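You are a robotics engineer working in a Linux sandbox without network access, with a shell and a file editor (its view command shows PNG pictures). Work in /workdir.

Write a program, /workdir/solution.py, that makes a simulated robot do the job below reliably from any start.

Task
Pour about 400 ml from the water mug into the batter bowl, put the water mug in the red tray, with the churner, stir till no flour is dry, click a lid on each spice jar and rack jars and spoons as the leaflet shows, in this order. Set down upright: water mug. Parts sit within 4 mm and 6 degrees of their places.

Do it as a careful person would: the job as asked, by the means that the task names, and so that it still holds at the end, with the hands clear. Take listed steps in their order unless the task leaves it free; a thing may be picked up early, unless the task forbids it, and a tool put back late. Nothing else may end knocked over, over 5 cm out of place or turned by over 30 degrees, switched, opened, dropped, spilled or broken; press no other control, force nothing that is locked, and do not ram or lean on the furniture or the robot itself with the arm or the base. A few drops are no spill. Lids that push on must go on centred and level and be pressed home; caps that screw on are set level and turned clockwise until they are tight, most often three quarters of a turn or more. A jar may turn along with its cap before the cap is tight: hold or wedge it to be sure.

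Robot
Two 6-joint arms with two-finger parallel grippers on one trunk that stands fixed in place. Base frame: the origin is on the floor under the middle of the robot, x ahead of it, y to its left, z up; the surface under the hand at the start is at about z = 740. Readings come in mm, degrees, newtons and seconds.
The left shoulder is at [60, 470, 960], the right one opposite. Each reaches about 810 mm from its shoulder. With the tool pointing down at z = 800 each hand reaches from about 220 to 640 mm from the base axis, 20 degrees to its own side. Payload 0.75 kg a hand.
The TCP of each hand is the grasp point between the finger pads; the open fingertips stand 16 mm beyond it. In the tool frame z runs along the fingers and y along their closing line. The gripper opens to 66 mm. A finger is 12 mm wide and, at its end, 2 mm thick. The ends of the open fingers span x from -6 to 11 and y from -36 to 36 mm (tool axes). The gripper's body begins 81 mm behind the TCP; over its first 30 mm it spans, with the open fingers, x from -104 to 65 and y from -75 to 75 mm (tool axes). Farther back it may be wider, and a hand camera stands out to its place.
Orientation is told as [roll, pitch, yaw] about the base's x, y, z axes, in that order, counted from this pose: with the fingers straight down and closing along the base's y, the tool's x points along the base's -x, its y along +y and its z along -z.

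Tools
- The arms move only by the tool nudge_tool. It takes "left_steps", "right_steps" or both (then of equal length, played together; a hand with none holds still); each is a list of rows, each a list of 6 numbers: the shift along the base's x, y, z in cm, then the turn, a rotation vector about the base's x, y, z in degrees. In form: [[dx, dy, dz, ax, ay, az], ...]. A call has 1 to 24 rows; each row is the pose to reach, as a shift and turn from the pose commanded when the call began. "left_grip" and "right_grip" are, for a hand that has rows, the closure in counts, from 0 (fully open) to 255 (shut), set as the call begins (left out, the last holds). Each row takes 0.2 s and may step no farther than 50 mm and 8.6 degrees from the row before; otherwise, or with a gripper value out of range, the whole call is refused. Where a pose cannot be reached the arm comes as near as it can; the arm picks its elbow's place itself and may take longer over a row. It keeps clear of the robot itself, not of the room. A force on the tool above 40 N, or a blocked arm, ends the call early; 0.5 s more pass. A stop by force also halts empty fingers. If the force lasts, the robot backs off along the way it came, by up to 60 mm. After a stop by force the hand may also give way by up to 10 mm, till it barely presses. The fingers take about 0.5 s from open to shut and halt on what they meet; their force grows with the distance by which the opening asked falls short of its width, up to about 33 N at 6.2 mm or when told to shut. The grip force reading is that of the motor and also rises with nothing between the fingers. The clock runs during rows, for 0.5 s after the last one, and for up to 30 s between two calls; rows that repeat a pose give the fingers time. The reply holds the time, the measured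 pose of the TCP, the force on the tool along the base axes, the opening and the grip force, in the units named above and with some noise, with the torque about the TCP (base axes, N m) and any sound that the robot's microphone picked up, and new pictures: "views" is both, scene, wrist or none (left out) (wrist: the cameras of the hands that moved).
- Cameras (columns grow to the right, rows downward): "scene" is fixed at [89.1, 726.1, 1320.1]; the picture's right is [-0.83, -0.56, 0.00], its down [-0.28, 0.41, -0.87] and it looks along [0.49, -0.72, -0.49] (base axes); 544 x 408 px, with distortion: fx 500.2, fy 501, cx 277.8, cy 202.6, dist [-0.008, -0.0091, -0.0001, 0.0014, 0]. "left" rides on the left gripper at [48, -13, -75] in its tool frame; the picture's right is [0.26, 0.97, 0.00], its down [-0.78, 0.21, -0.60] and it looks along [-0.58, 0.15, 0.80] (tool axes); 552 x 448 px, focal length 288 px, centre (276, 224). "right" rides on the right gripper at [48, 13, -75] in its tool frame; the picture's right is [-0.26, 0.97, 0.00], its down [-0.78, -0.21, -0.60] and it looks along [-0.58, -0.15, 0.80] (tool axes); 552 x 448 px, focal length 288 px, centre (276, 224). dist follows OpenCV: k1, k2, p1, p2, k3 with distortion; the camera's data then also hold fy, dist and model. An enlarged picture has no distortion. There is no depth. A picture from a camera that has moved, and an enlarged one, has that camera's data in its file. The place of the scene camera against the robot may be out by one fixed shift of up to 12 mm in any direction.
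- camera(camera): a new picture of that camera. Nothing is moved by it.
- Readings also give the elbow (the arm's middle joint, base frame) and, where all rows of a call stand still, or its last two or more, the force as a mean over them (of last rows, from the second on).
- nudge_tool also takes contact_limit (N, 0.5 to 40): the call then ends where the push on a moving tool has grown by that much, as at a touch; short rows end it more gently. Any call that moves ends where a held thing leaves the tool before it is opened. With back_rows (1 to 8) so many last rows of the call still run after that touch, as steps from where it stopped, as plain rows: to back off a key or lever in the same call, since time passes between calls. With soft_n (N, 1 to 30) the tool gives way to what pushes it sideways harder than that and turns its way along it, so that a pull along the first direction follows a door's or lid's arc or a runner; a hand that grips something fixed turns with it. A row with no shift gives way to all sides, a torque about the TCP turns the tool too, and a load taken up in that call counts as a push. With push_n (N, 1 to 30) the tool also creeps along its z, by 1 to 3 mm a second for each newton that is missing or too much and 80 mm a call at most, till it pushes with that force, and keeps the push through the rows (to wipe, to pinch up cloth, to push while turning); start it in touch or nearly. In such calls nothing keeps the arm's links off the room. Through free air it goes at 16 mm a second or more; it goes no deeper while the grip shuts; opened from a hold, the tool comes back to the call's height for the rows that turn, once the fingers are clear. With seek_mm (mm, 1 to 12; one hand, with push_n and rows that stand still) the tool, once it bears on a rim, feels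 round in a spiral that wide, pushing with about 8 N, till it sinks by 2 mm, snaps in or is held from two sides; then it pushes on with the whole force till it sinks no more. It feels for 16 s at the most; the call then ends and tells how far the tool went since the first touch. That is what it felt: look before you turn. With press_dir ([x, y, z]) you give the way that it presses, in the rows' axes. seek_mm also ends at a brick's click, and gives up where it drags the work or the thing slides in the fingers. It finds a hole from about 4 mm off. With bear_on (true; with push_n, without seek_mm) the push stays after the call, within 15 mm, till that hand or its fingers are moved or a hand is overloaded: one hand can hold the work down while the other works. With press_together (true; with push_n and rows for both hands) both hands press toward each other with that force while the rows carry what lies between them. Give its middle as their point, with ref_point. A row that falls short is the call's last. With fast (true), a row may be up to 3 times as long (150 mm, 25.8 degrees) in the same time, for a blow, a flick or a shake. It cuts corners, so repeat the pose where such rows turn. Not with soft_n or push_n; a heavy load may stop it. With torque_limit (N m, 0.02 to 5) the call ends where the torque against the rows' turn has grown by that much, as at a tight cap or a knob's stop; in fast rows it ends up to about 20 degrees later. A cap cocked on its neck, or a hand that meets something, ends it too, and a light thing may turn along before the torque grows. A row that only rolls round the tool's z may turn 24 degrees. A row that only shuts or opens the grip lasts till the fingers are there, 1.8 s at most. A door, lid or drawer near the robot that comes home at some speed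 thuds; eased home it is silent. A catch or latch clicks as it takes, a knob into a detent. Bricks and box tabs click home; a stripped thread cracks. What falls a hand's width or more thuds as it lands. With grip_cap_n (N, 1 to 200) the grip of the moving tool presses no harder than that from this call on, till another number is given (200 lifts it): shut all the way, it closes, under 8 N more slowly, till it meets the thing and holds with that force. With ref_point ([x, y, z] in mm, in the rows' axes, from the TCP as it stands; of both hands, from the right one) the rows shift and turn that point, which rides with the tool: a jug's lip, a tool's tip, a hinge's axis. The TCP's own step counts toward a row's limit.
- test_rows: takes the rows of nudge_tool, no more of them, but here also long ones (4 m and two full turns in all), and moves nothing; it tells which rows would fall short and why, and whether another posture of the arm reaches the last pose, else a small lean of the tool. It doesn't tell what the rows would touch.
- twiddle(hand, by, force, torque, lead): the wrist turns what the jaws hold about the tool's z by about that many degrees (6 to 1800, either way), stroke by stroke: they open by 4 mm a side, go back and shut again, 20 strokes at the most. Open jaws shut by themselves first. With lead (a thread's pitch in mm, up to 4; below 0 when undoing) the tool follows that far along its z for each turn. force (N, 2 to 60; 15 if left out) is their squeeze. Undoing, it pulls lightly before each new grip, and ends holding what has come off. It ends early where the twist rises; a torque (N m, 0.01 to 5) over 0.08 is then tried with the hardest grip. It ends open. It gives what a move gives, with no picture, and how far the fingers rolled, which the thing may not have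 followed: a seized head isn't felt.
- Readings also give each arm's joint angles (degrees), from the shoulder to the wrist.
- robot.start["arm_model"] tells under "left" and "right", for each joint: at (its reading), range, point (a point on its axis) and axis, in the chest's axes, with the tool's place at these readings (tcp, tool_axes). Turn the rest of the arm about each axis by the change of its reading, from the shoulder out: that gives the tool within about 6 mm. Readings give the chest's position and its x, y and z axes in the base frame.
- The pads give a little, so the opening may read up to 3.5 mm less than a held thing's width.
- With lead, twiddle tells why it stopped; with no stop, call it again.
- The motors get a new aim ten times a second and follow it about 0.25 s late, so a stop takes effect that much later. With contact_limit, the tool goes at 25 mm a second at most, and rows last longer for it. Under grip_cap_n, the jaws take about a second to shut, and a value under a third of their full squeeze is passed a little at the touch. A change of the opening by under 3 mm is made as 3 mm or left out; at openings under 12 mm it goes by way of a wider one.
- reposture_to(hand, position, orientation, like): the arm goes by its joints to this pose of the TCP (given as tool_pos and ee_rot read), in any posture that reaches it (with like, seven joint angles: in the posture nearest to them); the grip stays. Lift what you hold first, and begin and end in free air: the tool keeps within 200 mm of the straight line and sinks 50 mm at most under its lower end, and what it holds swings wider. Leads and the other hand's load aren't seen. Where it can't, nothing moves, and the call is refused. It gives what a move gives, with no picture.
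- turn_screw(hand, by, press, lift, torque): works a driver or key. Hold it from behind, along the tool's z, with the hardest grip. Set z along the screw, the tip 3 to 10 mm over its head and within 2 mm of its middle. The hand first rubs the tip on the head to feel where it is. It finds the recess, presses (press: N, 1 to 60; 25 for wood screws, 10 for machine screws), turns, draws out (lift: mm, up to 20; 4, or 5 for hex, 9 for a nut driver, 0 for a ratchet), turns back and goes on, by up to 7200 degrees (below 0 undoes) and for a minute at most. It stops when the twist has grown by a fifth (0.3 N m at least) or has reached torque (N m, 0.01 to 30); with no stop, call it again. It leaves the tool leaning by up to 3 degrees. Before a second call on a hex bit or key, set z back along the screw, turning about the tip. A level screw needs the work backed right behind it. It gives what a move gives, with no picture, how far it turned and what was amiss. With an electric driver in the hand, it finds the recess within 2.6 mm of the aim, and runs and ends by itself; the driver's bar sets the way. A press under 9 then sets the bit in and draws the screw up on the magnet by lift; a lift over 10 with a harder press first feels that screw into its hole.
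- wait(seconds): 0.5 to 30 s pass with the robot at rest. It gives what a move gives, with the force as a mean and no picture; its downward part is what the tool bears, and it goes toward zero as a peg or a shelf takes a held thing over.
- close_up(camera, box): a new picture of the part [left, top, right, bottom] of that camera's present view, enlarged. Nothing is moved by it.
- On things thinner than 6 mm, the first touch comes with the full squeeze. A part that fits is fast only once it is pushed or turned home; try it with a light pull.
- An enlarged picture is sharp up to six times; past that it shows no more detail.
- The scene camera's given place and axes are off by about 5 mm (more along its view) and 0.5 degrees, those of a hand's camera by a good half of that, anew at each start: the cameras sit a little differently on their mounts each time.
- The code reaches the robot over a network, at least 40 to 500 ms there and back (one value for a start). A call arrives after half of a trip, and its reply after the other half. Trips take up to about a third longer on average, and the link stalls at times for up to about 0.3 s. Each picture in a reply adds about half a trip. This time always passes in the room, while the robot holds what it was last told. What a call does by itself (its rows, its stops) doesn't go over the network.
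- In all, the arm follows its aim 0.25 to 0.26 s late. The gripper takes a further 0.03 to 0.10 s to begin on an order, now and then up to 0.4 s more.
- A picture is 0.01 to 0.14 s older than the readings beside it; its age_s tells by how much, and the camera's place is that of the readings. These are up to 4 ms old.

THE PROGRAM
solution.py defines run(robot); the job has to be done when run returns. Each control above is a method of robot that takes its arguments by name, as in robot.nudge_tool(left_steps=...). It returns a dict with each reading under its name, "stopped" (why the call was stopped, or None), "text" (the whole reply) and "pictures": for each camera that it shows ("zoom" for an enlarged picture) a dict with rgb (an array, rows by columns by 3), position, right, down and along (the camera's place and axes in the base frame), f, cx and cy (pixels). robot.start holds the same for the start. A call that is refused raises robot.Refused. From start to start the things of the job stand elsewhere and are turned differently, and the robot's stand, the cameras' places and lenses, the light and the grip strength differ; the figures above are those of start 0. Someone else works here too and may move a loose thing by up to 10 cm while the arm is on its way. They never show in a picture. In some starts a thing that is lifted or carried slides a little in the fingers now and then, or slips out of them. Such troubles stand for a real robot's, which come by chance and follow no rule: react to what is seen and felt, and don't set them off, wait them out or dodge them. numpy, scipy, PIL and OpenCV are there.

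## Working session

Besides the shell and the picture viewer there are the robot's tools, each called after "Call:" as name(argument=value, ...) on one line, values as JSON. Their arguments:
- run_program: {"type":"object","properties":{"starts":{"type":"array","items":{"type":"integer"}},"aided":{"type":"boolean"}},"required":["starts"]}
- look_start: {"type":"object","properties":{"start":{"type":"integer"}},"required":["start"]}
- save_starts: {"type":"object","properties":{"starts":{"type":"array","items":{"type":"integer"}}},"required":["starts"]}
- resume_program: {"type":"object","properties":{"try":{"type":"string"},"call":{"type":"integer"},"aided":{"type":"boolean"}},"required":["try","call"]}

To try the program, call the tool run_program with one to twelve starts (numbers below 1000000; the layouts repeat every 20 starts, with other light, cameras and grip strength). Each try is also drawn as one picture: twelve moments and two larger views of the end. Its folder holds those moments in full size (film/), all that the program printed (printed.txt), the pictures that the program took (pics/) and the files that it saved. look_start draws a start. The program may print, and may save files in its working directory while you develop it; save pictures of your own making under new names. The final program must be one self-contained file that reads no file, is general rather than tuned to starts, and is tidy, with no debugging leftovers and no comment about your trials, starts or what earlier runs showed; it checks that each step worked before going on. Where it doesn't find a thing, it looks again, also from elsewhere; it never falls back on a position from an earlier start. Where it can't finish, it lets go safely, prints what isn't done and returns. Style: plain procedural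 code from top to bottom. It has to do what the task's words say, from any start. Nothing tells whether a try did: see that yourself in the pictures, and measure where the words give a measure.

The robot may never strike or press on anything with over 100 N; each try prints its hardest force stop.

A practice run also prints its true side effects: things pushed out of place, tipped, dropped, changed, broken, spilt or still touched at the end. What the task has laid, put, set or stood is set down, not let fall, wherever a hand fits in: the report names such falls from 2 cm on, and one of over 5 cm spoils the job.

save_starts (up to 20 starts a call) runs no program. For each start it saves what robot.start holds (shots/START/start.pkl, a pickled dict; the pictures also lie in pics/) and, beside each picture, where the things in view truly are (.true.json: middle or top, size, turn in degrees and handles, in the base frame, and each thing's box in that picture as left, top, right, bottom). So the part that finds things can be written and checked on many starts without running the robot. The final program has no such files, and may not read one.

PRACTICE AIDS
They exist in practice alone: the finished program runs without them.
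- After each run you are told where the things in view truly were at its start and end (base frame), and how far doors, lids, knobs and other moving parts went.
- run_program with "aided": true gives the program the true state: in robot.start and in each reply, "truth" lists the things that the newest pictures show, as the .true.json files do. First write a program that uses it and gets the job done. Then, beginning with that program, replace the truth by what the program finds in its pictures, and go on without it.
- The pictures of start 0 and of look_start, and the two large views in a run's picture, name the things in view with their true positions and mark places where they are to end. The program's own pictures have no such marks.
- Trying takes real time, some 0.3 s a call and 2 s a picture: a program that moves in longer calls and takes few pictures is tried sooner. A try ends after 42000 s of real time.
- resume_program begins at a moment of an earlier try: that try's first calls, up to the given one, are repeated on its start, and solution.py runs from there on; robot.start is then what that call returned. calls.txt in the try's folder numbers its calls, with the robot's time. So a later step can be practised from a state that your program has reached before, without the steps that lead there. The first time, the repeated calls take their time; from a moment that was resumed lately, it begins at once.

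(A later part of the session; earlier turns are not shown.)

```bash
cd /workdir; cat parts/e_plan.py
```

```text
# ------------------------------------------------------------- keeping clear

# Boxes round the rail, the bracket, the camera and the wrist: x from, x to, half width, z from, z to.
HAND_BOXES = ((-36, 36, 75, -111, -81), (-104, -36, 32, -125, -81), (38, 65, 26, -88, -62), (-40, 40, 42, -215, -111))
HAND_POINTS = np.array([(x, y, z) for x0, x1, half, z0, z1 in HAND_BOXES
                        for x in np.linspace(x0, x1, 4) for y in np.linspace(-half, half, 2 + half // 12)
                        for z in np.linspace(z0, z1, 2 + (z1 - z0) // 40)])
FINGER_POINTS = np.array([FINGER[k:k + 4] + t * (FINGER[k + 4:k + 8] - FINGER[k:k + 4])
                          for k in (0, 4) for t in np.linspace(0, 1, 6)]).reshape(-1, 3)
STAND_FRONT = 190.0
CORNER_PAUSE = 0.5  # rows, in which the trailing arm catches up
BENT_ELBOW = 31.0  # with a straighter arm the joints' friction reads as a large force


def arm_points(hand, path, gap):
    """Points on the hand and forearm, and points on the fingers, all along a path."""
    local = np.concatenate([(FINGER_POINTS + [0, gap / 2, 0]) * [1, side, 1] for side in (-1, 1)])
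    body, fingers = [], []
    for q in path:
        point, axes = tool_pose(hand, q)
        body += [point + HAND_POINTS @ axes.T, np.linspace(*links(hand, q)[:2], 8) - 45 * UP]
        fingers.append(point + local @ axes.T)
    return np.concatenate(body), np.concatenate(fingers)


def clearance(points, things):
    """The least distance of points from these things, the leaflet behind the rack and the robot's stand."""
    least = np.maximum(points[:, 0] - STAND_FRONT + 30, points[:, 2] - TABLE - 130).min()
    if state.leaflet:
        x, y, z = to_local(state.leaflet, points).T
        least = min(least, np.max([(LEAFLET_LEAN * z - x - 4) * 0.92, abs(y) - LEAFLET_HALF - 3, z - LEAFLET_HEIGHT], axis=0).min())
    points = points[points[:, 2] < TABLE + MUG_HEIGHT + 40]
    for thing in things if len(points) else ():
        x, y, z = to_local(thing, points).T
        for x0, x1, y0, y1, margin, top in BULK[thing.kind]:
            across, above = box_distance(x, y, x0, x1, y0, y1) - margin, z - top
            least = min(least, np.where((across > 0) & (above > 0), np.hypot(across, above), np.maximum(across, above)).min())
    return least


def path_clearance(hand, path):
    """The least distance of an arm and its load from anything, the table included."""
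    arm = state.arms[hand]
    points = list(arm_points(hand, path, arm.gap))
    if arm.load:
        load = to_world(arm.grasp, bulk_points(arm.load))
        points += [point + load @ axes.T for point, axes in (tool_pose(hand, q) for q in path)]
    points = np.concatenate(points)
    return min(clearance(points, known_things()), points[:, 2].min() - TABLE)


def raised(hand, q, height):
    """The same hand pose lifted to a height, and drawn in as far as that takes."""
    point, axes = tool_pose(hand, q)
    if height <= point[2] - TABLE:
        return q
    for back in range(0, 200, 15):
        lifted = joints_for(hand, at(point, height) - back * direction(azimuth_to(hand, point)), axes)
        if within_limits(lifted) and lifted[2] > min(BENT_ELBOW, q[2]):
            return lifted
    return q


def forward(axes):
    """The heading at right angles to the closing line, away from the hand's camera."""
    return heading(np.cross(axes[:, 1], UP))


def squared(hand, point, axes):
    """Tool axes turned about the vertical to face away from the shoulder."""
    return rot_z(azimuth_to(hand, point) - forward(axes)) @ axes


def travel(hand, goal):
    """Queue the lowest way to a joint pose that keeps clear. The mug stays upright.

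    The other arm makes way first, unless it is to be watched at the bowl.
    """
    arm, other, with_mug = state.arms[hand], OTHER[hand], carries(hand, 'mug')
    if SIDE[other] * tool_pose(other)[0][1] > -380 and not (carries(other, 'mug') or carries(other, 'churner')):
        park(other)
    finish(other)
    if arm.adrift:
        go_by_joints(hand, arm.q)
    need = 30 if with_mug else 22
    need_at_ends = min(need, path_clearance(hand, [arm.q, goal]) - 2)
    far = with_mug or apart(tool_pose(hand)[0], tool_pose(hand, goal)[0]) > 120

    def room(*corners):
        return path_clearance(hand, np.concatenate([np.linspace(a, b, 2 + int(abs(a - b).max() / 4))
                                                    for a, b in zip(corners, corners[1:])]))

    ways = []
    for height in (0, 105, 130, 165, 200, 240, 275, 310)[far:]:
        tops = [raised(hand, q, height) for q in (arm.q, goal)]
        if with_mug:
            tops[1:1] = [joints_for(hand, point, squared(hand, point, axes))
                         for point, axes in (tool_pose(hand, q) for q in tops)]
        at_ends = min(room(arm.q, tops[0]), room(tops[-1], goal)) - need_at_ends
        ways.append((min(at_ends + 2, room(*tops) - (need if height else need_at_ends)), tops + [goal]))
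        if ways[-1][0] > 0:
            break
    corners = max(ways, key=lambda way: way[0])[1]
    for number, corner in enumerate(corners):
        if abs(corner - arm.q).max() > 0.7:
            pause(hand, CORNER_PAUSE if number and arm.way else 0)
            swing(hand, corner, BRISK if 0 < number < len(corners) - 1 else STEADY)


def park(hand):
    """Go up and aside, clear of the table's things and of the other arm."""
    swing(hand, raised(hand, state.arms[hand].q, 260))
    pause(hand, CORNER_PAUSE)
    swing(hand, joints_for(hand, SHOULDER[hand] + [280, -SIDE[hand] * 30, 90], tool_axes(0)), BRISK)


def strain(q):
    """How awkward a posture is for fine work."""
    if not within_limits(q) or abs(q[3]) > 80:
        return np.inf
    return (q[3] / 45) ** 2 + (q[5] / 120) ** 2 + max(0, 48 - q[2]) / 7 + max(0, q[1] - 60) / 4 + max(0, 12 - abs(q[4])) / 3


# ----------------------------------------------------------------- looking

SURVEY = {  # reach, azimuth, height, tilt, roll
    'right': [(350, 25, 310, 20, 90), (330, 35, 230, -25, 60), (380, 20, 270, -25, 30), (410, 40, 230, -15, 15),
              (400, 35, 340, 5, 0), (330, 5, 320, -25, 0), (440, -5, 260, -5, -15), (270, 45, 250, 30, -45),
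              (390, 45, 340, 10, -105), (480, 25, 250, 35, -135)],
    'left': [(510, -55, 360, 10, -150), (450, -50, 240, 10, -135), (370, -35, 260, 30, -135), (490, -65, 270, 35, -105),
             (420, -50, 300, -15, -30), (460, -15, 330, 25, 0), (270, -15, 300, 10, 30), (430, -35, 250, -25, 60),
             (450, -15, 240, 40, 105), (500, 0, 300, 30, 150)],
}
WANTED_SHARE = {'rack': 0.55, 'churner': 0.6, 'bowl': 0.85, 'tray': 0.75}


def take_view(hand):
    """A picture from a hand, at the end of its queued way."""
    return make_view(hand, finish(hand, picture=True)['pictures'][hand])


def enlarge(view, point, radius):
    """An enlarged picture of the part of a view round a point."""
    half = radius * view.f / ((point - view.place) @ view.axes[:, 2])
    box = np.clip(project(view, point) + [[-half], [half]], 0, view.free.shape[::-1])
    try:
        reply = state.robot.close_up(camera=view.hand, box=[int(side) for side in box.ravel()])
    except state.robot.Refused:
        return view
    return make_view(view.hand, reply['pictures']['zoom'])


def survey_views(swerve):
    """Pictures of the whole table from the empty hands, with all poses swung aside by an angle."""
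    views = []
    for hand in SIDE:
        park(hand)
    for hand, poses in SURVEY.items():
        if not state.arms[hand].load:
            set_gap(hand, FULL_GAP)
            for reach, azimuth, height, tilt, roll in poses:
                point = at(SHOULDER[hand] + reach * direction(azimuth + swerve), height)
                swing(hand, joints_for(hand, point, tool_axes(azimuth + swerve, tilt, roll)))
                views.append(take_view(hand))
            park(hand)
    return views


def survey():
    """Calibrate the arms and find everything, with more pictures as long as something is missing."""
    views = []
    for swerve in (0, -12, 10):
        views += survey_views(swerve)
        calibrate(views)
        if state.leaflet and len(known_things()) == len(state.things):
            break
    for thing in known_things():
        thing.home = Record(origin=thing.origin, axes=thing.axes)


def eye_pose(hand, target, distance, azimuth, tilt, roll=0):
    """Joint readings that put a point into the free middle of the hand's picture."""
    axes = tool_axes(azimuth, tilt, roll)
    return joints_for(hand, target - axes @ [48 - 0.31 * distance, 0, 0.95 * distance - 75], axes)


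def views_round(place):
    """Three pictures of the table round a place, from the nearer empty hand."""
    hand = min(SIDE, key=lambda hand: apart(SHOULDER[hand], place) + 999 * bool(state.arms[hand].load))
    if not state.arms[hand].load:
        set_gap(hand, FULL_GAP)
    views = []
    for roll in (-65, 0, 65):
        poses = [eye_pose(hand, at(place, 30), 350, azimuth_to(hand, place), tilt, roll) for tilt in range(-15, 60, 12)]
        for q in [q for q in poses if strain(q) < 4 and path_clearance(hand, [q]) > 30][:1]:
            travel(hand, q)
            views.append(take_view(hand))
    return views


def move_contents(support, before):
    """What stands in the rack or the tray has gone along with it."""
    for thing in known_things():
        if thing.support is support:
            thing.origin, thing.axes = to_world(support, to_local(before, thing.origin)), support.axes @ before.axes.T @ thing.axes
            loosen(thing, 3, 3)


def find_in(views):
    before = [posed(thing, thing.origin, thing.axes) for thing in state.things]
    found = place_things(views) if views else []
    for thing in found:
        loosen(thing, 20, 20)
        move_contents(thing, before[thing.number])
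    for shift in (8, 2) if found else ():
        for view in views:
            view.sightings = [fit for thing in found for fit in sightings_of(thing, [view], shift)]
        absorb(views)
    for thing in found:
        if not thing.home or (thing.kind == 'rack' and apart(thing.origin, thing.home.origin) > 50):
            thing.home = Record(origin=thing.origin, axes=thing.axes)


def find_lost():
    """Look for what is lost: first where it last was, then all over the table. The rest is 'missing'."""
    for thing in state.things:
        if thing.status == 'lost' and thing.home:
            find_in(views_round(thing.origin))
    for swerve in (5, -8):
        if any(thing.status == 'lost' for thing in state.things):
            find_in(survey_views(swerve))
    for thing in state.things:
        if thing.status == 'lost':
            thing.status = 'missing'


def as_expected(fit):
    """The glass doubles the edge of a spice, so less of it need match if the jar is just where it should be."""
    return fit is not None and fit.thing.kind == 'jar' and fit.shown * fit.match > 0.4 and apart(fit.origin, fit.thing.origin) < 5


def measure(view, target):
    """Refine a thing's place by a view. False if it does not show about where it was thought to be."""
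    view.sightings = []
    if target.kind == 'bowl':
        clarity, place = match_rim([enlarge(view, at(target.origin, BOWL_HEIGHT), 115)], target.origin, 18, 1)
        if clarity < 2.5:
            return False
        target.origin = place
    else:
        fits = [sight(view, target, (8, 8, 1, 0, 0, 5), reaches) for reaches in ((6, 4, 3), (20, 10, 5, 3))]
        fits = list(filter(convincing, fits)) or [fit for fit in fits if as_expected(fit)]
        fit = max(fits, key=lambda fit: fit.match, default=None)
        if not fit:
            return False
        jump = apart(fit.origin, target.origin)
        target.origin, target.axes = at(fit.origin, target.origin[2] - TABLE), fit.axes
        loosen(target, max(0.7, jump), 0.3 if jump < 2 else 3)
        view.sightings = [fit]
    for thing in known_things(target):
        if not thing.support:
            view.sightings += [fit for fit in sightings_of(thing, [view], 3) if apart(fit.origin, thing.origin) < 2.5]
    absorb([view])
    return True


def vantages(hand, target, point, axes):
    """Joint poses near a working pose from which a thing shows well, the best first."""
    arm = state.arms[hand]
    view = blank_view(hand, arm.q, arm.lens)
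    tilt = np.degrees(np.arccos(-axes[2, 2]))
    edges = to_world(target, np.concatenate([piece[1] for piece in outline(target, 300 * UP)]))
    choices = []
    for steeper in (0,) if tilt < 15 else np.arange(0, tilt + 1, 14):
        turned = turn(steeper * unit(np.cross(UP, axes[:, 2]))) @ axes
        for x, y, z in product((0, -22, -50, 30), (0, -60, 60, -120, 120), (-85, -110, -145, -190, -250)):
            eye = point + turned @ [x, y, z]
            view.q = joints_for(hand, eye, turned)
            if strain(view.q) < 7 and view.q[2] > BENT_ELBOW:
                view.place, view.axes = camera_pose(view)
                share = min(in_sight(view, target, edges).mean() / WANTED_SHARE.get(target.kind, 0.95), 1)
                slant = max(0, 0.8 - unit(view.place - edges.mean(0))[2])
                choices.append((length(eye - point) / 120 + abs(y) / 100 + steeper / 50 + 6 * slant - 5 * share, view.q))
    tried = []
    for _, q in sorted(choices, key=lambda choice: choice[0]):
        eye = tool_pose(hand, q)[0]
        if all(length(eye - other) > 50 for other in tried) and path_clearance(hand, [q]) > 14:
            tried.append(eye)
            yield q


def lose(thing):
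    thing.status = 'lost'
    raise Trouble('the %s is not where it was' % thing.name)


def last_look(hand, thing):
    """Make sure that a thing has not been taken away while the hand came."""
    fit = sight(take_view(hand), thing, (4, 4, 1, 0, 0, 3), (12, 6, 3))
    if fit and fit.shown > (0.12 if thing.kind == 'rack' else 0.4) and fit.match < (0.5 if thing.kind == 'rack' else 0.08):
        lose(thing)


def measure_from(hand, target, poses):
    """Measure a thing from the first of these joint poses, and from the next if it does not show. Gives the view."""
    was = target.origin
    for q in islice(poses, 2):
        travel(hand, q)
        view = take_view(hand)
        if measure(view, target):
            break
    else:
        lose(target)
    if apart(was, target.origin) > 15:
        raise Trouble('the %s has moved' % target.name)
    return view


def inspect(hand, target, point, axes):
    """Measure a thing from near a working pose."""
    return measure_from(hand, target, vantages(hand, target, point, axes))


def watch(hand, target):
    """Measure a thing from afar, out of the other hand's way."""
    def easiest(swerve):
        poses = [(distance / 150 + tilt / 15, eye_pose(hand, at(target.origin, 70), distance,
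                                                       azimuth_to(hand, target.origin) + swerve, tilt))
                 for distance, tilt in product((380, 440, 500, 560), range(12, 50, 6))]
        return min(poses, key=lambda pose: pose[0] + strain(pose[1]) + 99 * (path_clearance(hand, [pose[1]]) < 30))[1]

    measure_from(hand, target, map(easiest, (0, 18)))
```

```bash
cd /workdir; cat parts/f_hands.py
```

```text
# ---------------------------------------------------------------- handling
# A hold is how the tool takes a thing, in the thing's frame. A site is where a thing stands or is
# to stand; its yaw is None where any will do. A stance is a hand with a hold at a site.

HOVER = 85.0
LIFT = 35.0
RELEASE_PAUSE = 1.5  # rows
ROUND = ('lid', 'jar', 'capped')
EASY_COST, RESTAGE_COST, LEFT_COST = 7.0, 4.0, 3.0
SPOON_GAP = 15.0  # at a smaller opening a spoon has rolled in the fingers
SPOON_ROOT = 14.0  # the x at which its handle begins


def make_hold(pad, axes, depth, opening, gaps, cost, **more):
    """The pads meet at `pad`, `depth` beyond the TCP; `gaps` is the range of the opening when they hold.

    The tool may miss its pose by `leeway`, across and in height. The fingers shut with each of `squeezes` in turn.
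    """
    return Record(**{'point': np.array(pad) - depth * axes[:, 2], 'axes': axes, 'away': -HOVER * axes[:, 2], 'opening': opening,
                     'gaps': gaps, 'cost': cost, 'leeway': (1.2, 1.5), 'squeezes': (FULL_SQUEEZE,), **more})


def round_holds(kind):
    for tilt in (0, 10, 20, 28, 35, 42, 49, 56):
        lowest = 8 * np.cos(np.radians(tilt)) + 6 * np.sin(np.radians(tilt)) + 2.5
        if kind == 'lid':
            yield make_hold(lowest * UP, tool_axes(0, tilt), 8, 57, (44, 50), tilt / 9, leeway=(2.2, 2.0))
        elif kind == 'jar':
            yield make_hold(38 * UP, tool_axes(0, tilt), 6, 53, (37, 44), tilt / 13, leeway=(1.4, 2.5))
        else:
            yield make_hold((CAPPED_HEIGHT - 7) * UP, tool_axes(0, tilt), 6, 56, (44, 50), tilt / 13, leeway=(1.5, 2.5))


def spoon_holds():
    """At the root of the handle, level and gently, or the spoon rolls. It sits best with its handle toward the camera.

    The handle tapers, so a spoon that has crept out of the fingers leaves an opening of less than `snug`.
    """
    for facing, pad, snug, cost in ((180, (SPOON_ROOT, 0, 21), 21.0, 0), (0, (25, 0, 23.5), 18.5, 6)):
        for lean in (0, 10, 20, 30, 40, -15):
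            yield make_hold(pad, tool_axes(facing, lean), 6, 32, (1.5, 26), cost + (lean / 16) ** 2, squeezes=(7, 14), snug=snug)


def churner_holds():
    """Near the end of the shaft. As that is round, the fingers may lean away from a neighbour."""
    for tilt, aside in product((0, -12, 12, 24), (0, 8, -8, 15, -15)):
        yield make_hold((-66, 0, SHAFT_HEIGHT), turn([aside, 0, 0]) @ tool_axes(180, tilt), 4 + abs(aside) / 4.3, 28, (11, 18),
                        (abs(tilt) + abs(aside)) / 8)


def mug_holds():
    """One finger inside the rim and one outside, opposite the lip that pours and well aside of the handle."""
    for side, tilt, aside in product((1, -1), (14, 20, 26, 31, 36, 42, 50), (*range(-115, -24, 10), *range(25, 116, 10))):
        lip = rot_z(aside + 180)
        yield make_hold(lip @ [-38, 0, MUG_HEIGHT - 6.5], lip @ tool_axes(90 * side, tilt), 0, 30, (1.2, 11), (tilt / 18) ** 2,
                        away=55 * UP, lip=lip, side=side)


HOLDS = {
    **{kind: list(round_holds(kind)) for kind in ROUND},
    'spoon': list(spoon_holds()), 'churner': list(churner_holds()), 'mug': list(mug_holds()),
}


def make_site(origin, yaw=None, support=None):
    return Record(origin=origin, yaw=yaw, support=support, tries=0)


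def site_of(thing):
    """Where a thing stands. A spoon that lies a little askew in a slot counts as straight, since the fingers turn it so."""
    if thing.kind == 'spoon' and thing.support:
        skew, root = wrap(yaw_of(thing.support) - 90 - yaw_of(thing)), to_world(thing, (SPOON_ROOT, 0, 0))
        if abs(skew) < 13:
            return make_site(root + rot_z(skew) @ (thing.origin - root), yaw_of(thing) + skew, thing.support)
    return make_site(thing.origin, None if thing.kind in ROUND else yaw_of(thing), thing.support)


def work_pose(stance):
    spin = rot_z(stance.yaw)
    return stance.site.origin + spin @ stance.hold.point, spin @ stance.hold.axes


def room_for(stance, thing):
    """The clearance on the way in and out of a stance; none if the arm cannot go that way."""
    point, axes = work_pose(stance)
    there = posed(thing, stance.site.origin, rot_z(stance.yaw))
    shifts = [t * there.axes @ stance.hold.away for t in (1, 0.6, 0.3, 0.12, 0)] + [t * LIFT * UP for t in (0.4, 1)]
    path = [joints_for(stance.hand, point + shift, axes) for shift in shifts]
    bends = np.array(path)[:, 4] * np.sign(path[0][4])
    if max(map(strain, path)) == np.inf or bends.min() < 4 or abs(np.diff(path, axis=0)).max() > 50:
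        return 0
    body, fingers = arm_points(stance.hand, path, stance.hold.opening)
    if thing.kind in ('mug', 'spoon') and stance.site.origin is not thing.origin:
        fingers = np.r_[fingers, to_world(there, bulk_points(thing)) + 4 * UP]
    if fingers[:, 2].min() < TABLE + 1:
        return 0
    return min(clearance(body, known_things(thing) + [there]), body[:, 2].min() - TABLE - 3,
               clearance(fingers, known_things(thing, stance.site.support)))


def best_stance(hand, thing, hold, site, bound=np.inf):
    """The easiest way for a hand to bring a hold to a site, if one costs less than the bound."""
    if bound <= 0 or apart(SHOULDER[hand], site.origin) > 800:
        return None
    yaws = [site.yaw]
    if site.yaw is None:
        swerves = np.arange(-135, 136, 15) if hold.axes[2, 2] < -0.999 else np.arange(-64, 65, 8)
        yaws = azimuth_to(hand, site.origin) - forward(hold.axes) + swerves
    stances = [Record(hand=hand, hold=hold, site=site, yaw=yaw) for yaw in yaws]
    for stance in stances:
        stance.cost = strain(joints_for(hand, *work_pose(stance)))
    best = None
    for stance in sorted(stances, key=lambda stance: stance.cost):
        room = room_for(stance, thing) if stance.cost < bound else 0
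        stance.cost += max(0, 12 - room) ** 2 / 16
        if room > 1.5 and stance.cost < bound:
            best, bound = stance, stance.cost
    return best


def stances_at(thing, site, holds):
    """All hands and holds that work at a site, the easiest first."""
    stances = [best_stance(hand, thing, hold, site) for hand in SIDE for hold in holds]
    return sorted(filter(None, stances), key=lambda stance: stance.cost + stance.hold.cost)


def best_move(thing, stances, site):
    """Of these stances, the one whose hold serves best at another site too: cost and both stances."""
    best = (np.inf, None, None)
    for stance in stances:
        cost = stance.cost + stance.hold.cost
        other = cost < best[0] and best_stance(stance.hand, thing, stance.hold, site, best[0] - cost)
        if other:
            best = (cost + other.cost, stance, other)
    return best


def free_sites(thing, hands, reserved=(), count=10):
    """Bare places for a thing that these hands reach with ease, off the reserved points, those near it first."""
    spots = table_grid(25).reshape(-1, 3)
    spots = spots[(spots[:, 0] > STAND_FRONT + 80) & (spots[:, 0] < 640) & (abs(spots[:, 1] + 90) < 520)]
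    room = np.min([side_distance(other, spots) - 45 * (other.kind == 'rack') for other in known_things(thing)]
                  + [length((spots - point)[:, :2]) - 40 for point in reserved], axis=0)
    room -= length(bulk_points(thing)[:, :2]).max()
    cost = length(spots - thing.origin) / 150 + np.maximum(0, 45 - room) / 12 + 99 * (room < 14)
    for hand in hands:
        reach = length((spots - SHOULDER[hand])[:, :2])
        cost += np.maximum(0, reach - 530) / 25 + np.maximum(0, 400 - reach) / 50
    chosen = []
    for number in np.argsort(cost)[:min(np.sum(cost < 99), 12 * count)]:
        if len(chosen) < count and all(apart(spots[number], spot) > 40 for spot in chosen):
            chosen.append(spots[number])
    turns = (180, 135, -135, 90, -90) if thing.kind == 'spoon' else (None,)
    return [make_site(spot, angle and azimuth_to(hands[-1], spot) + angle) for spot in chosen for angle in turns]


def direct_move(thing, hand, goal, bound):
    """The easiest way for a hand to take a thing straight to a goal, if one costs less than the bound: cost and both stances."""
    best = (bound, None, None)
    for hold in HOLDS[thing.kind]:
        put = best_stance(hand, thing, hold, goal, best[0] - hold.cost)
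        pick = put and best_stance(hand, thing, hold, site_of(thing), best[0] - hold.cost - put.cost)
        if pick:
            best = (hold.cost + put.cost + pick.cost, pick, put)
    return best


def plan_route(thing, goal, restage_cost):
    """The first move of the easiest route to a goal, which may lead by way of a free site. The right hand comes first."""
    best = direct_move(thing, 'right', goal, np.inf)
    by_left = direct_move(thing, 'left', goal, best[0] - LEFT_COST)
    best = by_left if by_left[1] else best
    if best[0] > (EASY_COST if apart(thing.origin, goal.origin) > 20 else 3 * EASY_COST):
        puts = stances_at(thing, goal, HOLDS[thing.kind])
        worth_it = puts and puts[0].cost + puts[0].hold.cost + restage_cost < best[0]
        picks = worth_it and stances_at(thing, site_of(thing), HOLDS[thing.kind])
        for site in free_sites(thing, [picks[0].hand, puts[0].hand]) if picks else ():
            cost, pick, put = best_move(thing, picks[:10], site)
            if cost + restage_cost < best[0]:
                cost += restage_cost + best_move(thing, puts[:8], site)[0]
                best = min(best, (cost, pick, put), key=lambda move: move[0])
    return best[1:]


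def held_pose(hand):
    point, axes = tool_pose(hand)
    grasp = state.arms[hand].grasp
    return point + axes @ grasp.origin, axes @ grasp.axes


def carry_pose(hand, origin, axes):
    """The tool pose that gives the load this pose."""
    grasp = state.arms[hand].grasp
    return origin - axes @ grasp.axes.T @ grasp.origin, axes @ grasp.axes.T


def note_grasp(hand, origin, axes):
    """Keep a pose as the load's, in the tool's frame."""
    point, tool = tool_pose(hand)
    state.arms[hand].grasp = Record(origin=(origin - point) @ tool, axes=tool.T @ axes)


def holding(hand):
    arm = state.arms[hand]
    return arm.pick.hold.gaps[0] < arm.gap < arm.pick.hold.gaps[1]


def check_load(hand):
    """Make sure that the load is still there."""
    arm = state.arms[hand]
    finish(hand)
    if not holding(hand) or (arm.load.kind == 'spoon' and arm.gap < SPOON_GAP):
        raise Trouble('the %s has slipped' % arm.load.name)


def measure_load(view, spread):
    """Measure how a lid sits in the fingers, if its top shows."""
    arm = state.arms[view.hand]
    check_load(view.hand)
    if unit(to_local(arm.grasp, arm.mount[0]) - BULK[arm.load.kind][0][5] * UP)[2] > 0.21:
        view.free = view.past_fingers
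        fit = sight(view, posed(arm.load, *held_pose(view.hand)), spread, (20, 10, 5, 3), arm.pick.hold.point)
        if fit and fit.match > 0.6:
            note_grasp(view.hand, fit.origin, fit.axes)


def grip(thing, stance):
    """Look at a thing, go to it and shut the fingers on it. From steeply above, a round thing needs only the close look."""
    hand, hold, arm = stance.hand, stance.hold, state.arms[stance.hand]
    steep = thing.kind in ROUND and hold.axes[2, 2] < -0.93

    def pose(share):
        stance.site = site_of(thing)
        stance.yaw = stance.yaw if thing.kind in ROUND else stance.site.yaw
        point, axes = work_pose(stance)
        return point + share * rot_z(stance.yaw) @ hold.away, axes

    if steep or arm.gap < hold.opening - 5:
        set_gap(hand, hold.opening)
    if not steep:
        inspect(hand, thing, *pose(0))
        set_gap(hand, hold.opening)
    travel(hand, joints_for(hand, *pose(1)))
    slide(hand, *pose(0.45))
    if not steep:
        last_look(hand, thing)
    elif not measure(take_view(hand), thing):
        lose(thing)
    slide(hand, *pose(0), GENTLE)
    point = settle(hand, *pose(0), *hold.leeway)
    if thing.kind not in ROUND:
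        stand_still(hand, 2)  # the joints may creep on
        settle(hand, point, pose(0)[1], 1.3, 1.8)
    for squeeze in hold.squeezes:
        set_gap(hand, 0, squeeze)
        stand_still(hand, 1 if thing.kind in ROUND else 5 if squeeze < 8 else 3)
    arm.pick = stance
    if not holding(hand) or (thing.kind == 'spoon' and arm.gap < SPOON_GAP):
        release(hand, hold.opening)
        slide(hand, *pose(1))
        loosen(thing, 8, 15)
        raise Trouble('the fingers do not hold the %s' % thing.name)
    (point, axes), wanted = tool_pose(hand), work_pose(stance)
    arm.load, thing.status, thing.origin, thing.axes = thing, 'held', stance.site.origin, rot_z(stance.yaw)
    off_centre = (point + 6 * axes[:, 2] - wanted[0] - 6 * wanted[1][:, 2]) @ axes[:, 1]
    pushed = 0 if thing.kind == 'mug' else off_centre * axes[:, 1]
    crept = 0.75 * (arm.gap - hold.snug) if thing.kind == 'spoon' else 0
    note_grasp(hand, to_world(thing, (crept, 0, 0)) + pushed, thing.axes)


def pick_up(thing, stance):
    grip(thing, stance)
    point, axes = tool_pose(stance.hand)
    slide(stance.hand, point + LIFT * UP, axes, STEADY if thing.kind in ROUND else GENTLE)


def fetch(thing, goal):
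    """Take a thing so that it can go to a goal, setting it down on the way if need be. Gives the stance there."""
    for restage_cost in (RESTAGE_COST, 3 * RESTAGE_COST, np.inf):
        pick, put = plan_route(thing, goal, restage_cost)
        if not pick:
            raise Trouble('no hand can bring the %s to its place' % thing.name)
        pick_up(thing, pick)
        if put.site is goal:
            return put
        set_down(put)


def hover(stance, origin):
    """Bring the load to a place from above."""
    hand, axes = stance.hand, rot_z(stance.yaw)
    travel(hand, joints_for(hand, *carry_pose(hand, origin + 22 * UP, axes)))
    slide(hand, *carry_pose(hand, origin, axes), GENTLE)
    check_load(hand)


def centre(stance, origin, across, way=UP):
    hand = stance.hand
    settle(hand, *carry_pose(hand, origin, rot_z(stance.yaw)), across, 2.2, state.arms[hand].grasp.origin, way)


def sticking(hand, place):
    """How far a hand that is lowered in free air may stay above its aim."""
    return 2.5 + (apart(place, SHOULDER[hand]) / 380) ** 2


def lower(stance, origin, heights):
    """Step the load down through these heights over a place till something bears it. Gives its height then."""
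    hand, since = stance.hand, state.arms[stance.hand].q
    for height in heights:
        step_to(hand, *carry_pose(hand, origin + height * UP, rot_z(stance.yaw)), True, since)
        reached = held_pose(hand)[0][2] - origin[2]
        if reached > height + sticking(hand, origin):
            break
    return reached


def shoulder_way(hand, place):
    """How a place moves for each mm that the shoulder alone raises it."""
    return UP + (SHOULDER[hand][2] - place[2]) / apart(place, SHOULDER[hand]) * direction(azimuth_to(hand, place))


def probe(stance, mouth):
    """Try if the load passes a mouth. Only the shoulder moves, so the load does not skid if it lands on the edge."""
    hand, arm = stance.hand, state.arms[stance.hand]
    shoulder = np.eye(6)[1]
    rest = arm.q - sag(hand, arm.q) + np.where(shoulder, arm.lag[1], arm.lag.mean(0))
    level = mouth[2] - 4
    drop = held_pose(hand)[0][2] - level + sticking(hand, mouth) + 0.5
    goal = rest + shoulder * np.degrees(drop / apart(mouth, SHOULDER[hand]))
    command(hand, [arm.aim_q + share * (goal - arm.aim_q) for share in (0.4, 0.75, 1, 1)])
    return held_pose(hand)[0][2] < level


def entries(stance, mouth, across):
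    """Feel round with the load at a mouth. Yields each place at which it passes."""
    way = shoulder_way(stance.hand, mouth)
    hover(stance, mouth - UP + 7.5 * way)
    for radius, angle in ((0, 0), (2, 180), (2, 0), (2, 240), (2, 120), (2, 300), (2, 60), (3.8, 180), (3.8, 0)):
        aim = mouth + radius * direction(stance.yaw + angle)
        centre(stance, aim - UP + 7.5 * way, across, way)
        if probe(stance, aim):
            yield aim


def release(hand, gap):
    set_gap(hand, gap)
    pause(hand, RELEASE_PAUSE)


def let_go(stance):
    """Open the fingers and back away. The load stays at the height of the stance's site."""
    hand, arm = stance.hand, state.arms[stance.hand]
    thing, (origin, axes) = arm.load, held_pose(hand)
    thing.origin, thing.axes = at(origin, stance.site.origin[2] - TABLE), rot_z(heading(axes[:, 0]))
    thing.support, thing.status, arm.load = stance.site.support, 'known', None
    loosen(thing, 3, 5)
    if thing.kind in ('mug', 'spoon'):
        set_gap(hand, arm.gap + 6)
        stand_still(hand, 4 if thing.kind == 'mug' else 1)
    release(hand, stance.hold.opening)
    point, axes = tool_pose(hand)
    slide(hand, point + (0.5 if thing.kind in ROUND else 0.8) * rot_z(stance.yaw) @ stance.hold.away, axes)


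def set_down(stance):
    """Stand the load on the table, the tray or the floor of a slot."""
    origin = aim = stance.site.origin
    in_slot = stance.site.support is the('rack')
    hover(stance, origin + 13 * UP)
    for _ in range(3):
        centre(stance, aim + 13 * UP, 1.0 if stance.site.support else 3.0)
        height = lower(stance, aim, (7, 3, -0.5))
        miss = (held_pose(stance.hand)[0] - origin) * [1, 1, 0]
        if height < 6 and length(miss) < (1.8 if in_slot else 4 if stance.site.support else 8):
            break
        aim = aim - 0.6 * miss
    if height > 14:
        raise Trouble('the %s does not come down' % state.arms[stance.hand].load.name)
    let_go(stance)


def put_aside(hand):
    """Set the load down where it was taken. If that place is not free, or has failed twice, take the free sites in turn."""
    arm = state.arms[hand]
    thing, source = arm.load, arm.pick.site
    source.tries += 1
    taken = source.support or clearance(source.origin + bulk_points(thing) @ rot_z(arm.pick.yaw).T, known_things()) < -4
    sites = free_sites(thing, [hand])[source.tries // 3:] if taken or source.tries > 2 else ()
    set_down(next(filter(None, (best_stance(hand, thing, arm.pick.hold, site) for site in sites)), arm.pick))
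```

```bash
cd /workdir; cat parts/g_batter.py parts/i_run.py
```

```text
# ---------------------------------------------------------------- the batter

POUR, POUR_SHORT = 400.0, 35.0  # ml: what is asked, and how much less will still do
MUG_DEPTHS = np.arange(2.5, MUG_HEIGHT)
MUG_BORE = np.maximum(36.6 + 0.0165 * MUG_DEPTHS, 41.5 - 0.36 * (MUG_HEIGHT - MUG_DEPTHS))
FLOW_HEAD = 3.0  # how far the water stands over the lip when it has all but stopped running
PINCH_GIVE = 3.5  # how much farther the mug tips than the fingers
STIR_RADIUS, STIR_LOOPS, STIR_ROUNDS = 56.0, 7, 9
BATTER_LEVEL, BATTER_RADIUS = 42.0, 71.0


def water_up_to(level):
    return np.pi * np.sum(MUG_BORE ** 2 * np.clip(level - MUG_DEPTHS + 0.5, 0, 1)) / 1000


def water_kept(tilt):
    """How much stays in the mug at a tilt."""
    c, s = np.cos(np.radians(tilt)), np.sin(np.radians(tilt))
    surface = np.max(MUG_DEPTHS * c - MUG_BORE * s) + FLOW_HEAD
    half_angle = np.arccos(np.clip((MUG_DEPTHS * c - surface) / s / MUG_BORE, -1, 1))
    return np.sum(MUG_BORE ** 2 * (half_angle - np.sin(2 * half_angle) / 2)) / 1000


def tilt_keeping(water):
    tilts = np.arange(88, 4.9, -0.5)
    return np.interp(water, [water_kept(tilt) for tilt in tilts], tilts, left=96)


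def water_line(view, mug):
    """The height of the sharpest edge on the mug's far inner wall, and how sharp it is."""
    levels = np.arange(4, 120, 0.5)
    outs = np.array([direction(heading(mug.origin - view.place) + angle) for angle in range(-70, 71, 4)])
    wall = mug.origin + np.interp(levels, MUG_DEPTHS, MUG_BORE)[:, None, None] * outs + levels[:, None, None] * UP
    pixels = project(view, wall)
    inward = unit(pixels - project(view, wall + UP))
    logs = np.log(view.rgb + 4)
    steps = [sample(logs, pixels + k * inward) for k in (-6, -2, 2, 6)]
    edge = steps[2] - steps[1] - (steps[1] - steps[0] + steps[3] - steps[2]) / 2
    sharpness = length(np.mean(np.clip(edge, -0.15, 0.15) * shows(view, wall)[..., None], axis=1))
    return levels[sharpness.argmax()], sharpness.max()


def water_in_mug():
    """Measure the water in the standing mug, from more sides till two looks agree."""
    mug, levels = the('mug'), []
    hand = nearer_hand(mug.origin)
    set_gap(hand, FULL_GAP)
    for swerve, tilt in ((0, 5), (30, 6), (-30, 6), (0, 14), (20, 20), (-20, 20), (0, 28)):
        q = eye_pose(hand, mug.origin + 120 * UP, 175, azimuth_to(hand, mug.origin) + swerve, tilt)
        if strain(q) == np.inf or path_clearance(hand, [q]) < 15:
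            continue
        travel(hand, q)
        view = take_view(hand)
        if not measure(view, mug):
            if levels:
                continue
            lose(mug)
        level, _ = water_line(enlarge(view, mug.origin + 100 * UP, 55), mug)
        agreeing = [other for other in levels if abs(other - level) < 4]
        if agreeing:
            return water_up_to(np.mean(agreeing + [level]))
        levels.append(level)
    raise Trouble('the water in the mug could not be measured')


def pour_pose(stance, tilt):
    """The mug's pose while pouring. Its foot stays over the bowl as long as water could run down its wall."""
    outward = azimuth_to(stance.hand, the('bowl').origin)
    middle, way = the('bowl').origin - stance.nearer * direction(outward), outward - 85 * stance.hold.side
    ahead = np.interp(tilt, [0, 25, 35, 45, 55, 65, 80], [-50, 0, 12, 17, 5, -20, -30])
    angle = np.radians(max(tilt, 1))
    height = max(92 + min((ahead + 98) / np.tan(angle), MUG_HEIGHT * np.cos(angle)), 118)
    height += np.interp(tilt, [0, 25, 60, 80], [30, 11, 5, 0])
    frame = rot_z(way) @ rot_y(tilt)
    return at(middle + ahead * direction(way), height) - frame @ [MUG_RIM, 0, MUG_HEIGHT], frame @ stance.hold.lip.T


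def pour_strain(stance, last_tilt):
    """How awkward the pour is with this hold."""
    hand, hold = stance.hand, stance.hold
    poses = [pour_pose(stance, tilt) for tilt in np.linspace(0, last_tilt, 14)]
    path = np.array(joint_path(hand, [(origin + axes @ hold.point, axes @ hold.axes) for origin, axes in poses], np.zeros(6)))
    if not all(map(within_limits, path)) or abs(np.diff(path, axis=0)).max() > 30 or abs(path[:, 3]).max() > 130:
        return np.inf
    points = np.concatenate(arm_points(hand, path, 5) + tuple(origin + bulk_points(the('mug')) @ axes.T for origin, axes in poses))
    if clearance(points, known_things(the('mug'), the('bowl'))) < 10:
        return np.inf
    return max(0, 45 - path[:, 2].min()) / 7 + max(0, 20 - abs(path[:, 4]).min()) / 5


def tip_mug(stance, water, rest):
    """Bring the mug over the bowl, tip it till only the rest of its water is left, and right it again."""
    hand = stance.hand
    first = max(tilt_keeping(water) - 12, 2)
    last = tilt_keeping(rest) - PINCH_GIVE

    def path(tilts):
        return joint_path(hand, [carry_pose(hand, *pour_pose(stance, tilt)) for tilt in tilts], state.arms[hand].q)

    # This far out the shoulder can hold the full mug but not lift it, so it only sinks.
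    start = np.array(path(np.arange(0, first, 2)))
    start[:, 1] = np.minimum.accumulate(start[::-1, 1])[::-1]
    travel(hand, start[0])
    check_load(hand)
    state.pours += 1
    follow(hand, start)
    for tilts in (np.arange(first, last, 1.6), [last] * 5, [last] * 4, np.linspace(last, 0, 24)[1:]):
        follow(hand, path(tilts))
    check_load(hand)


def mug_stance():
    """The hold that serves best to take the mug and to pour. `nearer` is off the bowl's middle."""
    mug, choices = the('mug'), []
    for pick in stances_at(mug, site_of(mug), HOLDS['mug']):
        swerve = abs(wrap(forward(work_pose(pick)[1]) - azimuth_to(pick.hand, mug.origin)))
        if swerve < 30:
            cost = pick.cost + pick.hold.cost + swerve / 10
            for nearer in (0, 12, 24):
                stance = Record(**vars(pick), nearer=nearer)
                choices.append((cost + nearer / 14 + pour_strain(stance, 88), stance))
    cost, stance = min(choices, key=lambda choice: choice[0], default=(np.inf, None))
    if cost == np.inf:
        raise Trouble('no hold of the mug reaches over the bowl')
    return stance


def pour():
    """Pour what is still missing, set the mug down and measure what is left in it."""
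    mug, bowl = the('mug'), the('bowl')
    need(mug, bowl)
    water = water_in_mug()
    state.water = state.water or water
    while state.water - water < POUR - POUR_SHORT and water > 10:
        if state.pours > 1:
            raise Trouble('only %d ml have been poured' % (state.water - water))
        stance = mug_stance()
        pick_up(mug, stance)
        check_load(stance.hand)
        watch(OTHER[stance.hand], bowl)
        tip_mug(stance, water, state.water - POUR)
        put_aside(stance.hand)
        water = water_in_mug()


def in_tray():
    return abs(to_local(the('tray'), the('mug').origin)[:2]).max() < 10


def look_at_tray():
    tray = the('tray')
    hand = nearer_hand(tray.origin)
    inspect(hand, tray, at(tray.origin, 90), tool_axes(azimuth_to(hand, tray.origin), 30))


def mug_to_tray():
    mug, tray = the('mug'), the('tray')
    need(mug, tray)
    if not in_tray():
        look_at_tray()
        put = fetch(mug, make_site(tray.origin + TRAY_FLOOR * UP, None, tray))
        set_down(put)
        inspect(put.hand, mug, *work_pose(put))
        look_at_tray()
    if not in_tray():
        raise Trouble('the mug is off the middle of the tray')


def stir_poses(hand, places):
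    """Tool poses that put the upright churner's tip at these places, which count from the middle of the bowl's foot."""
    bowl = the('bowl').origin
    fingers = rot_y(90) @ state.arms[hand].grasp.axes[2]
    axes = rot_z(azimuth_to(hand, bowl) - heading(fingers)) @ rot_y(90)
    return [carry_pose(hand, bowl + place - axes @ [114, 0, SHAFT_HEIGHT], axes) for place in places]


def dipped(place):
    """The churner's tip in the batter, as near to a place as the wall allows."""
    radius = min(length(place[:2]), STIR_RADIUS)
    return radius * direction(heading(place)) + np.interp(radius, [45, 56], [28, 33]) * UP


def loops():
    """Places on loops between the middle of the bowl and its wall, all round it, and then along the wall."""
    places = [STIR_RADIUS / 2 * (direction(way) - direction(way + STIR_LOOPS * way)) for way in np.arange(0, 360, 360 / STIR_LOOPS / 7)]
    places += [STIR_RADIUS / 2 * direction(0)] + [STIR_RADIUS * direction(way) for way in np.linspace(0, 360, 15)]
    return [60 * UP] + [dipped(place) for place in places]


def dabs(lumps):
    """Places that push each lump under and stir round it."""
    places = []
    for lump in lumps:
        above = dipped(lump) + 28 * UP
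        places += [above, above, dipped(lump)] + [dipped(lump + 11 * direction(angle)) for angle in range(0, 480, 60)] + [above]
    return places


def look_into_bowl(hand):
    """A view of the batter from as steeply above as a hand gets, high over the hand that stirs."""
    target, poses = at(the('bowl').origin, BATTER_LEVEL), []
    for distance, slant, roll in product((440, 500, 560), range(22, 56, 2), (0, 160, -160)):
        q = eye_pose(hand, target, distance, azimuth_to(hand, target), slant + (18 if roll else -18), roll)
        poses.append((slant / 5 + distance / 150 + strain(q), q))
    set_gap(hand, FULL_GAP)
    travel(hand, min(poses, key=lambda pose: pose[0])[1])
    return take_view(hand)


def dry_lumps(view):
    """The white patches on the batter as they are now: area and place in the bowl, the largest first."""
    bowl = the('bowl').origin
    view = enlarge(view, at(bowl, BATTER_LEVEL), 85)
    spots = np.stack(np.meshgrid(*[np.arange(-BATTER_RADIUS, BATTER_RADIUS)] * 2, [BATTER_LEVEL]), -1)[:, :, 0]
    rays = view.place - bowl - spots
    at_rim = spots + rays * (BOWL_HEIGHT - BATTER_LEVEL) / rays[..., 2:]
    inside = (length(spots[..., :2]) < BATTER_RADIUS) & (length(at_rim[..., :2]) < BOWL_RIM - 8) & shows(view, bowl + spots)
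    colours = sample(view.colour, project(view, bowl + spots))
    white = inside & (colours[..., 0] > 0.12) & (colours[..., 1] > -0.13) & (colours[..., 2] > 0.1)
    count, patches = cv2.connectedComponents(cv2.morphologyEx(white.astype(np.uint8), cv2.MORPH_OPEN, np.ones((3, 3))))
    lumps = [(np.sum(patches == number), spots[patches == number].mean(0)) for number in range(1, count)]
    return sorted(lumps, key=lambda lump: -lump[0])


def take_churner():
    churner, bowl = the('churner'), the('bowl')
    need(churner)
    picks = stances_at(churner, site_of(churner), HOLDS['churner'])
    picks = [pick for pick in picks if apart(SHOULDER[pick.hand], bowl.origin) < 745]
    if not picks:
        raise Trouble('no hand reaches both the churner and the bowl')
    pick_up(churner, picks[0])
    check_load(picks[0].hand)
    return picks[0].hand


def stir():
    """Stir the whole bowl, then the lumps that the other hand's camera still sees."""
    bowl = the('bowl')
    need(bowl)
    hand = next((hand for hand in SIDE if carries(hand, 'churner')), None) or take_churner()
    inspect(hand, bowl, at(bowl.origin, 60), tool_axes(azimuth_to(hand, bowl.origin), 42))
    travel(hand, joints_for(hand, *stir_poses(hand, [110 * UP])[0]))
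    check_load(hand)
    view = look_into_bowl(OTHER[hand])
    aside = 46 * direction(azimuth_to(view.hand, bowl.origin))
    places = loops()
    for _ in range(STIR_ROUNDS):
        places += [places[-1] * [1, 1, 0] + 60 * UP, aside + 80 * UP] + [aside + 108 * UP] * 3
        follow(hand, joint_path(hand, stir_poses(hand, places), state.arms[hand].q), in_touch=True)
        check_load(hand)
        lumps = dry_lumps(view)
        if not lumps:
            return
        places = loops() if len(lumps) > 3 or sum(area for area, _ in lumps) > 200 else dabs([place for _, place in lumps])
    state.undone.append('wet the last lumps of flour')


def put_churner_back():
    for hand in SIDE:
        if carries(hand, 'churner'):
            put_aside(hand)

# ------------------------------------------------------------------ the job

def need(*things):
    for thing in things:
        if thing.status != 'known':
            raise Trouble('the %s has not been found' % thing.name)


def recover():
    """After trouble: back off, find what is lost and empty the hands of all but the churner."""
    for hand, arm in state.arms.items():
        finish(hand)
        if arm.load and not holding(hand):
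            arm.load.origin = at(held_pose(hand)[0], 0)
            arm.load.status, arm.load = 'lost', None
        point, axes = tool_pose(hand)
        if point[2] < TABLE + (260 if arm.load else 180):
            if not arm.load and arm.gap < 10:
                release(hand, 25)
            swing(hand, raised(hand, arm.q, point[2] - TABLE + 45), GENTLE)
        if carries(hand, 'mug'):
            put_aside(hand)
    find_lost()
    for hand, arm in state.arms.items():
        if arm.load and not carries(hand, 'churner'):
            put_aside(hand)


def attempt(what, tries, step, *arguments):
    """Work at a step till it holds. True if it does."""
    for _ in range(tries):
        try:
            if state.troubled:
                recover()
                state.troubled = False
            step(*arguments)
            return True
        except Trouble as trouble:
            print('While trying to %s: %s.' % (what, trouble))
            state.troubled = True
    return False


def do(what, tries, step, *arguments):
    """Attempt a step that the job asks for, and note it if it fails."""
    done = attempt(what, tries, step, *arguments)
    if not done:
        state.undone.append(what)
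    return done


def get_ready():
    for lid in things_of('lid'):
        attempt('bring %s near' % lid.name, 3, bring_near, lid)
    for least_gain in (8, 15):
        attempt('draw the rack near', 3, draw_rack_near, least_gain)
    for spoon in things_of('spoon'):
        attempt('bring %s within reach' % spoon.name, 3, turn_within_reach, spoon)
    for name in reversed(SPICES):
        attempt('bring the %s jar near' % name, 3, bring_near, the(name))


def withdraw():
    for hand in SIDE:
        if SIDE[hand] * tool_pose(hand)[0][1] > -380 or tool_pose(hand)[0][2] < TABLE + 200:
            park(hand)
        finish(hand)


def run(robot):
    state.leaflet, state.water, state.pours, state.troubled, state.undone = None, None, 0, False, []
    start_arms(robot)
    list_things()
    if do('find the things', 2, survey):
        do('pour the water', 5, pour)
        if state.pours:
            do('put the mug in the tray', 4, mug_to_tray)
        get_ready()
        do('stir the batter', 5, stir)
        do('put the churner back', 3, put_churner_back)
        jars = [the(name) for name in SPICES]
        for jar in sorted(jars, key=lambda jar: -jar.origin[1]):
            do('close the %s jar' % jar.name, 5, close_jar, jar)
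        for jar in jars:
            do('rack the %s jar' % jar.name, 5, rack_jar, jar)
        for spoon, slot in zip(sorted(things_of('spoon'), key=lambda spoon: spoon.origin[0]), SLOTS):
            do('rack %s' % spoon.name, 10, rack_spoon, spoon, slot)
    do('take the hands away', 3, withdraw)
    print('Not done: %s.' % '; '.join(state.undone) if state.undone else 'All done.')
```

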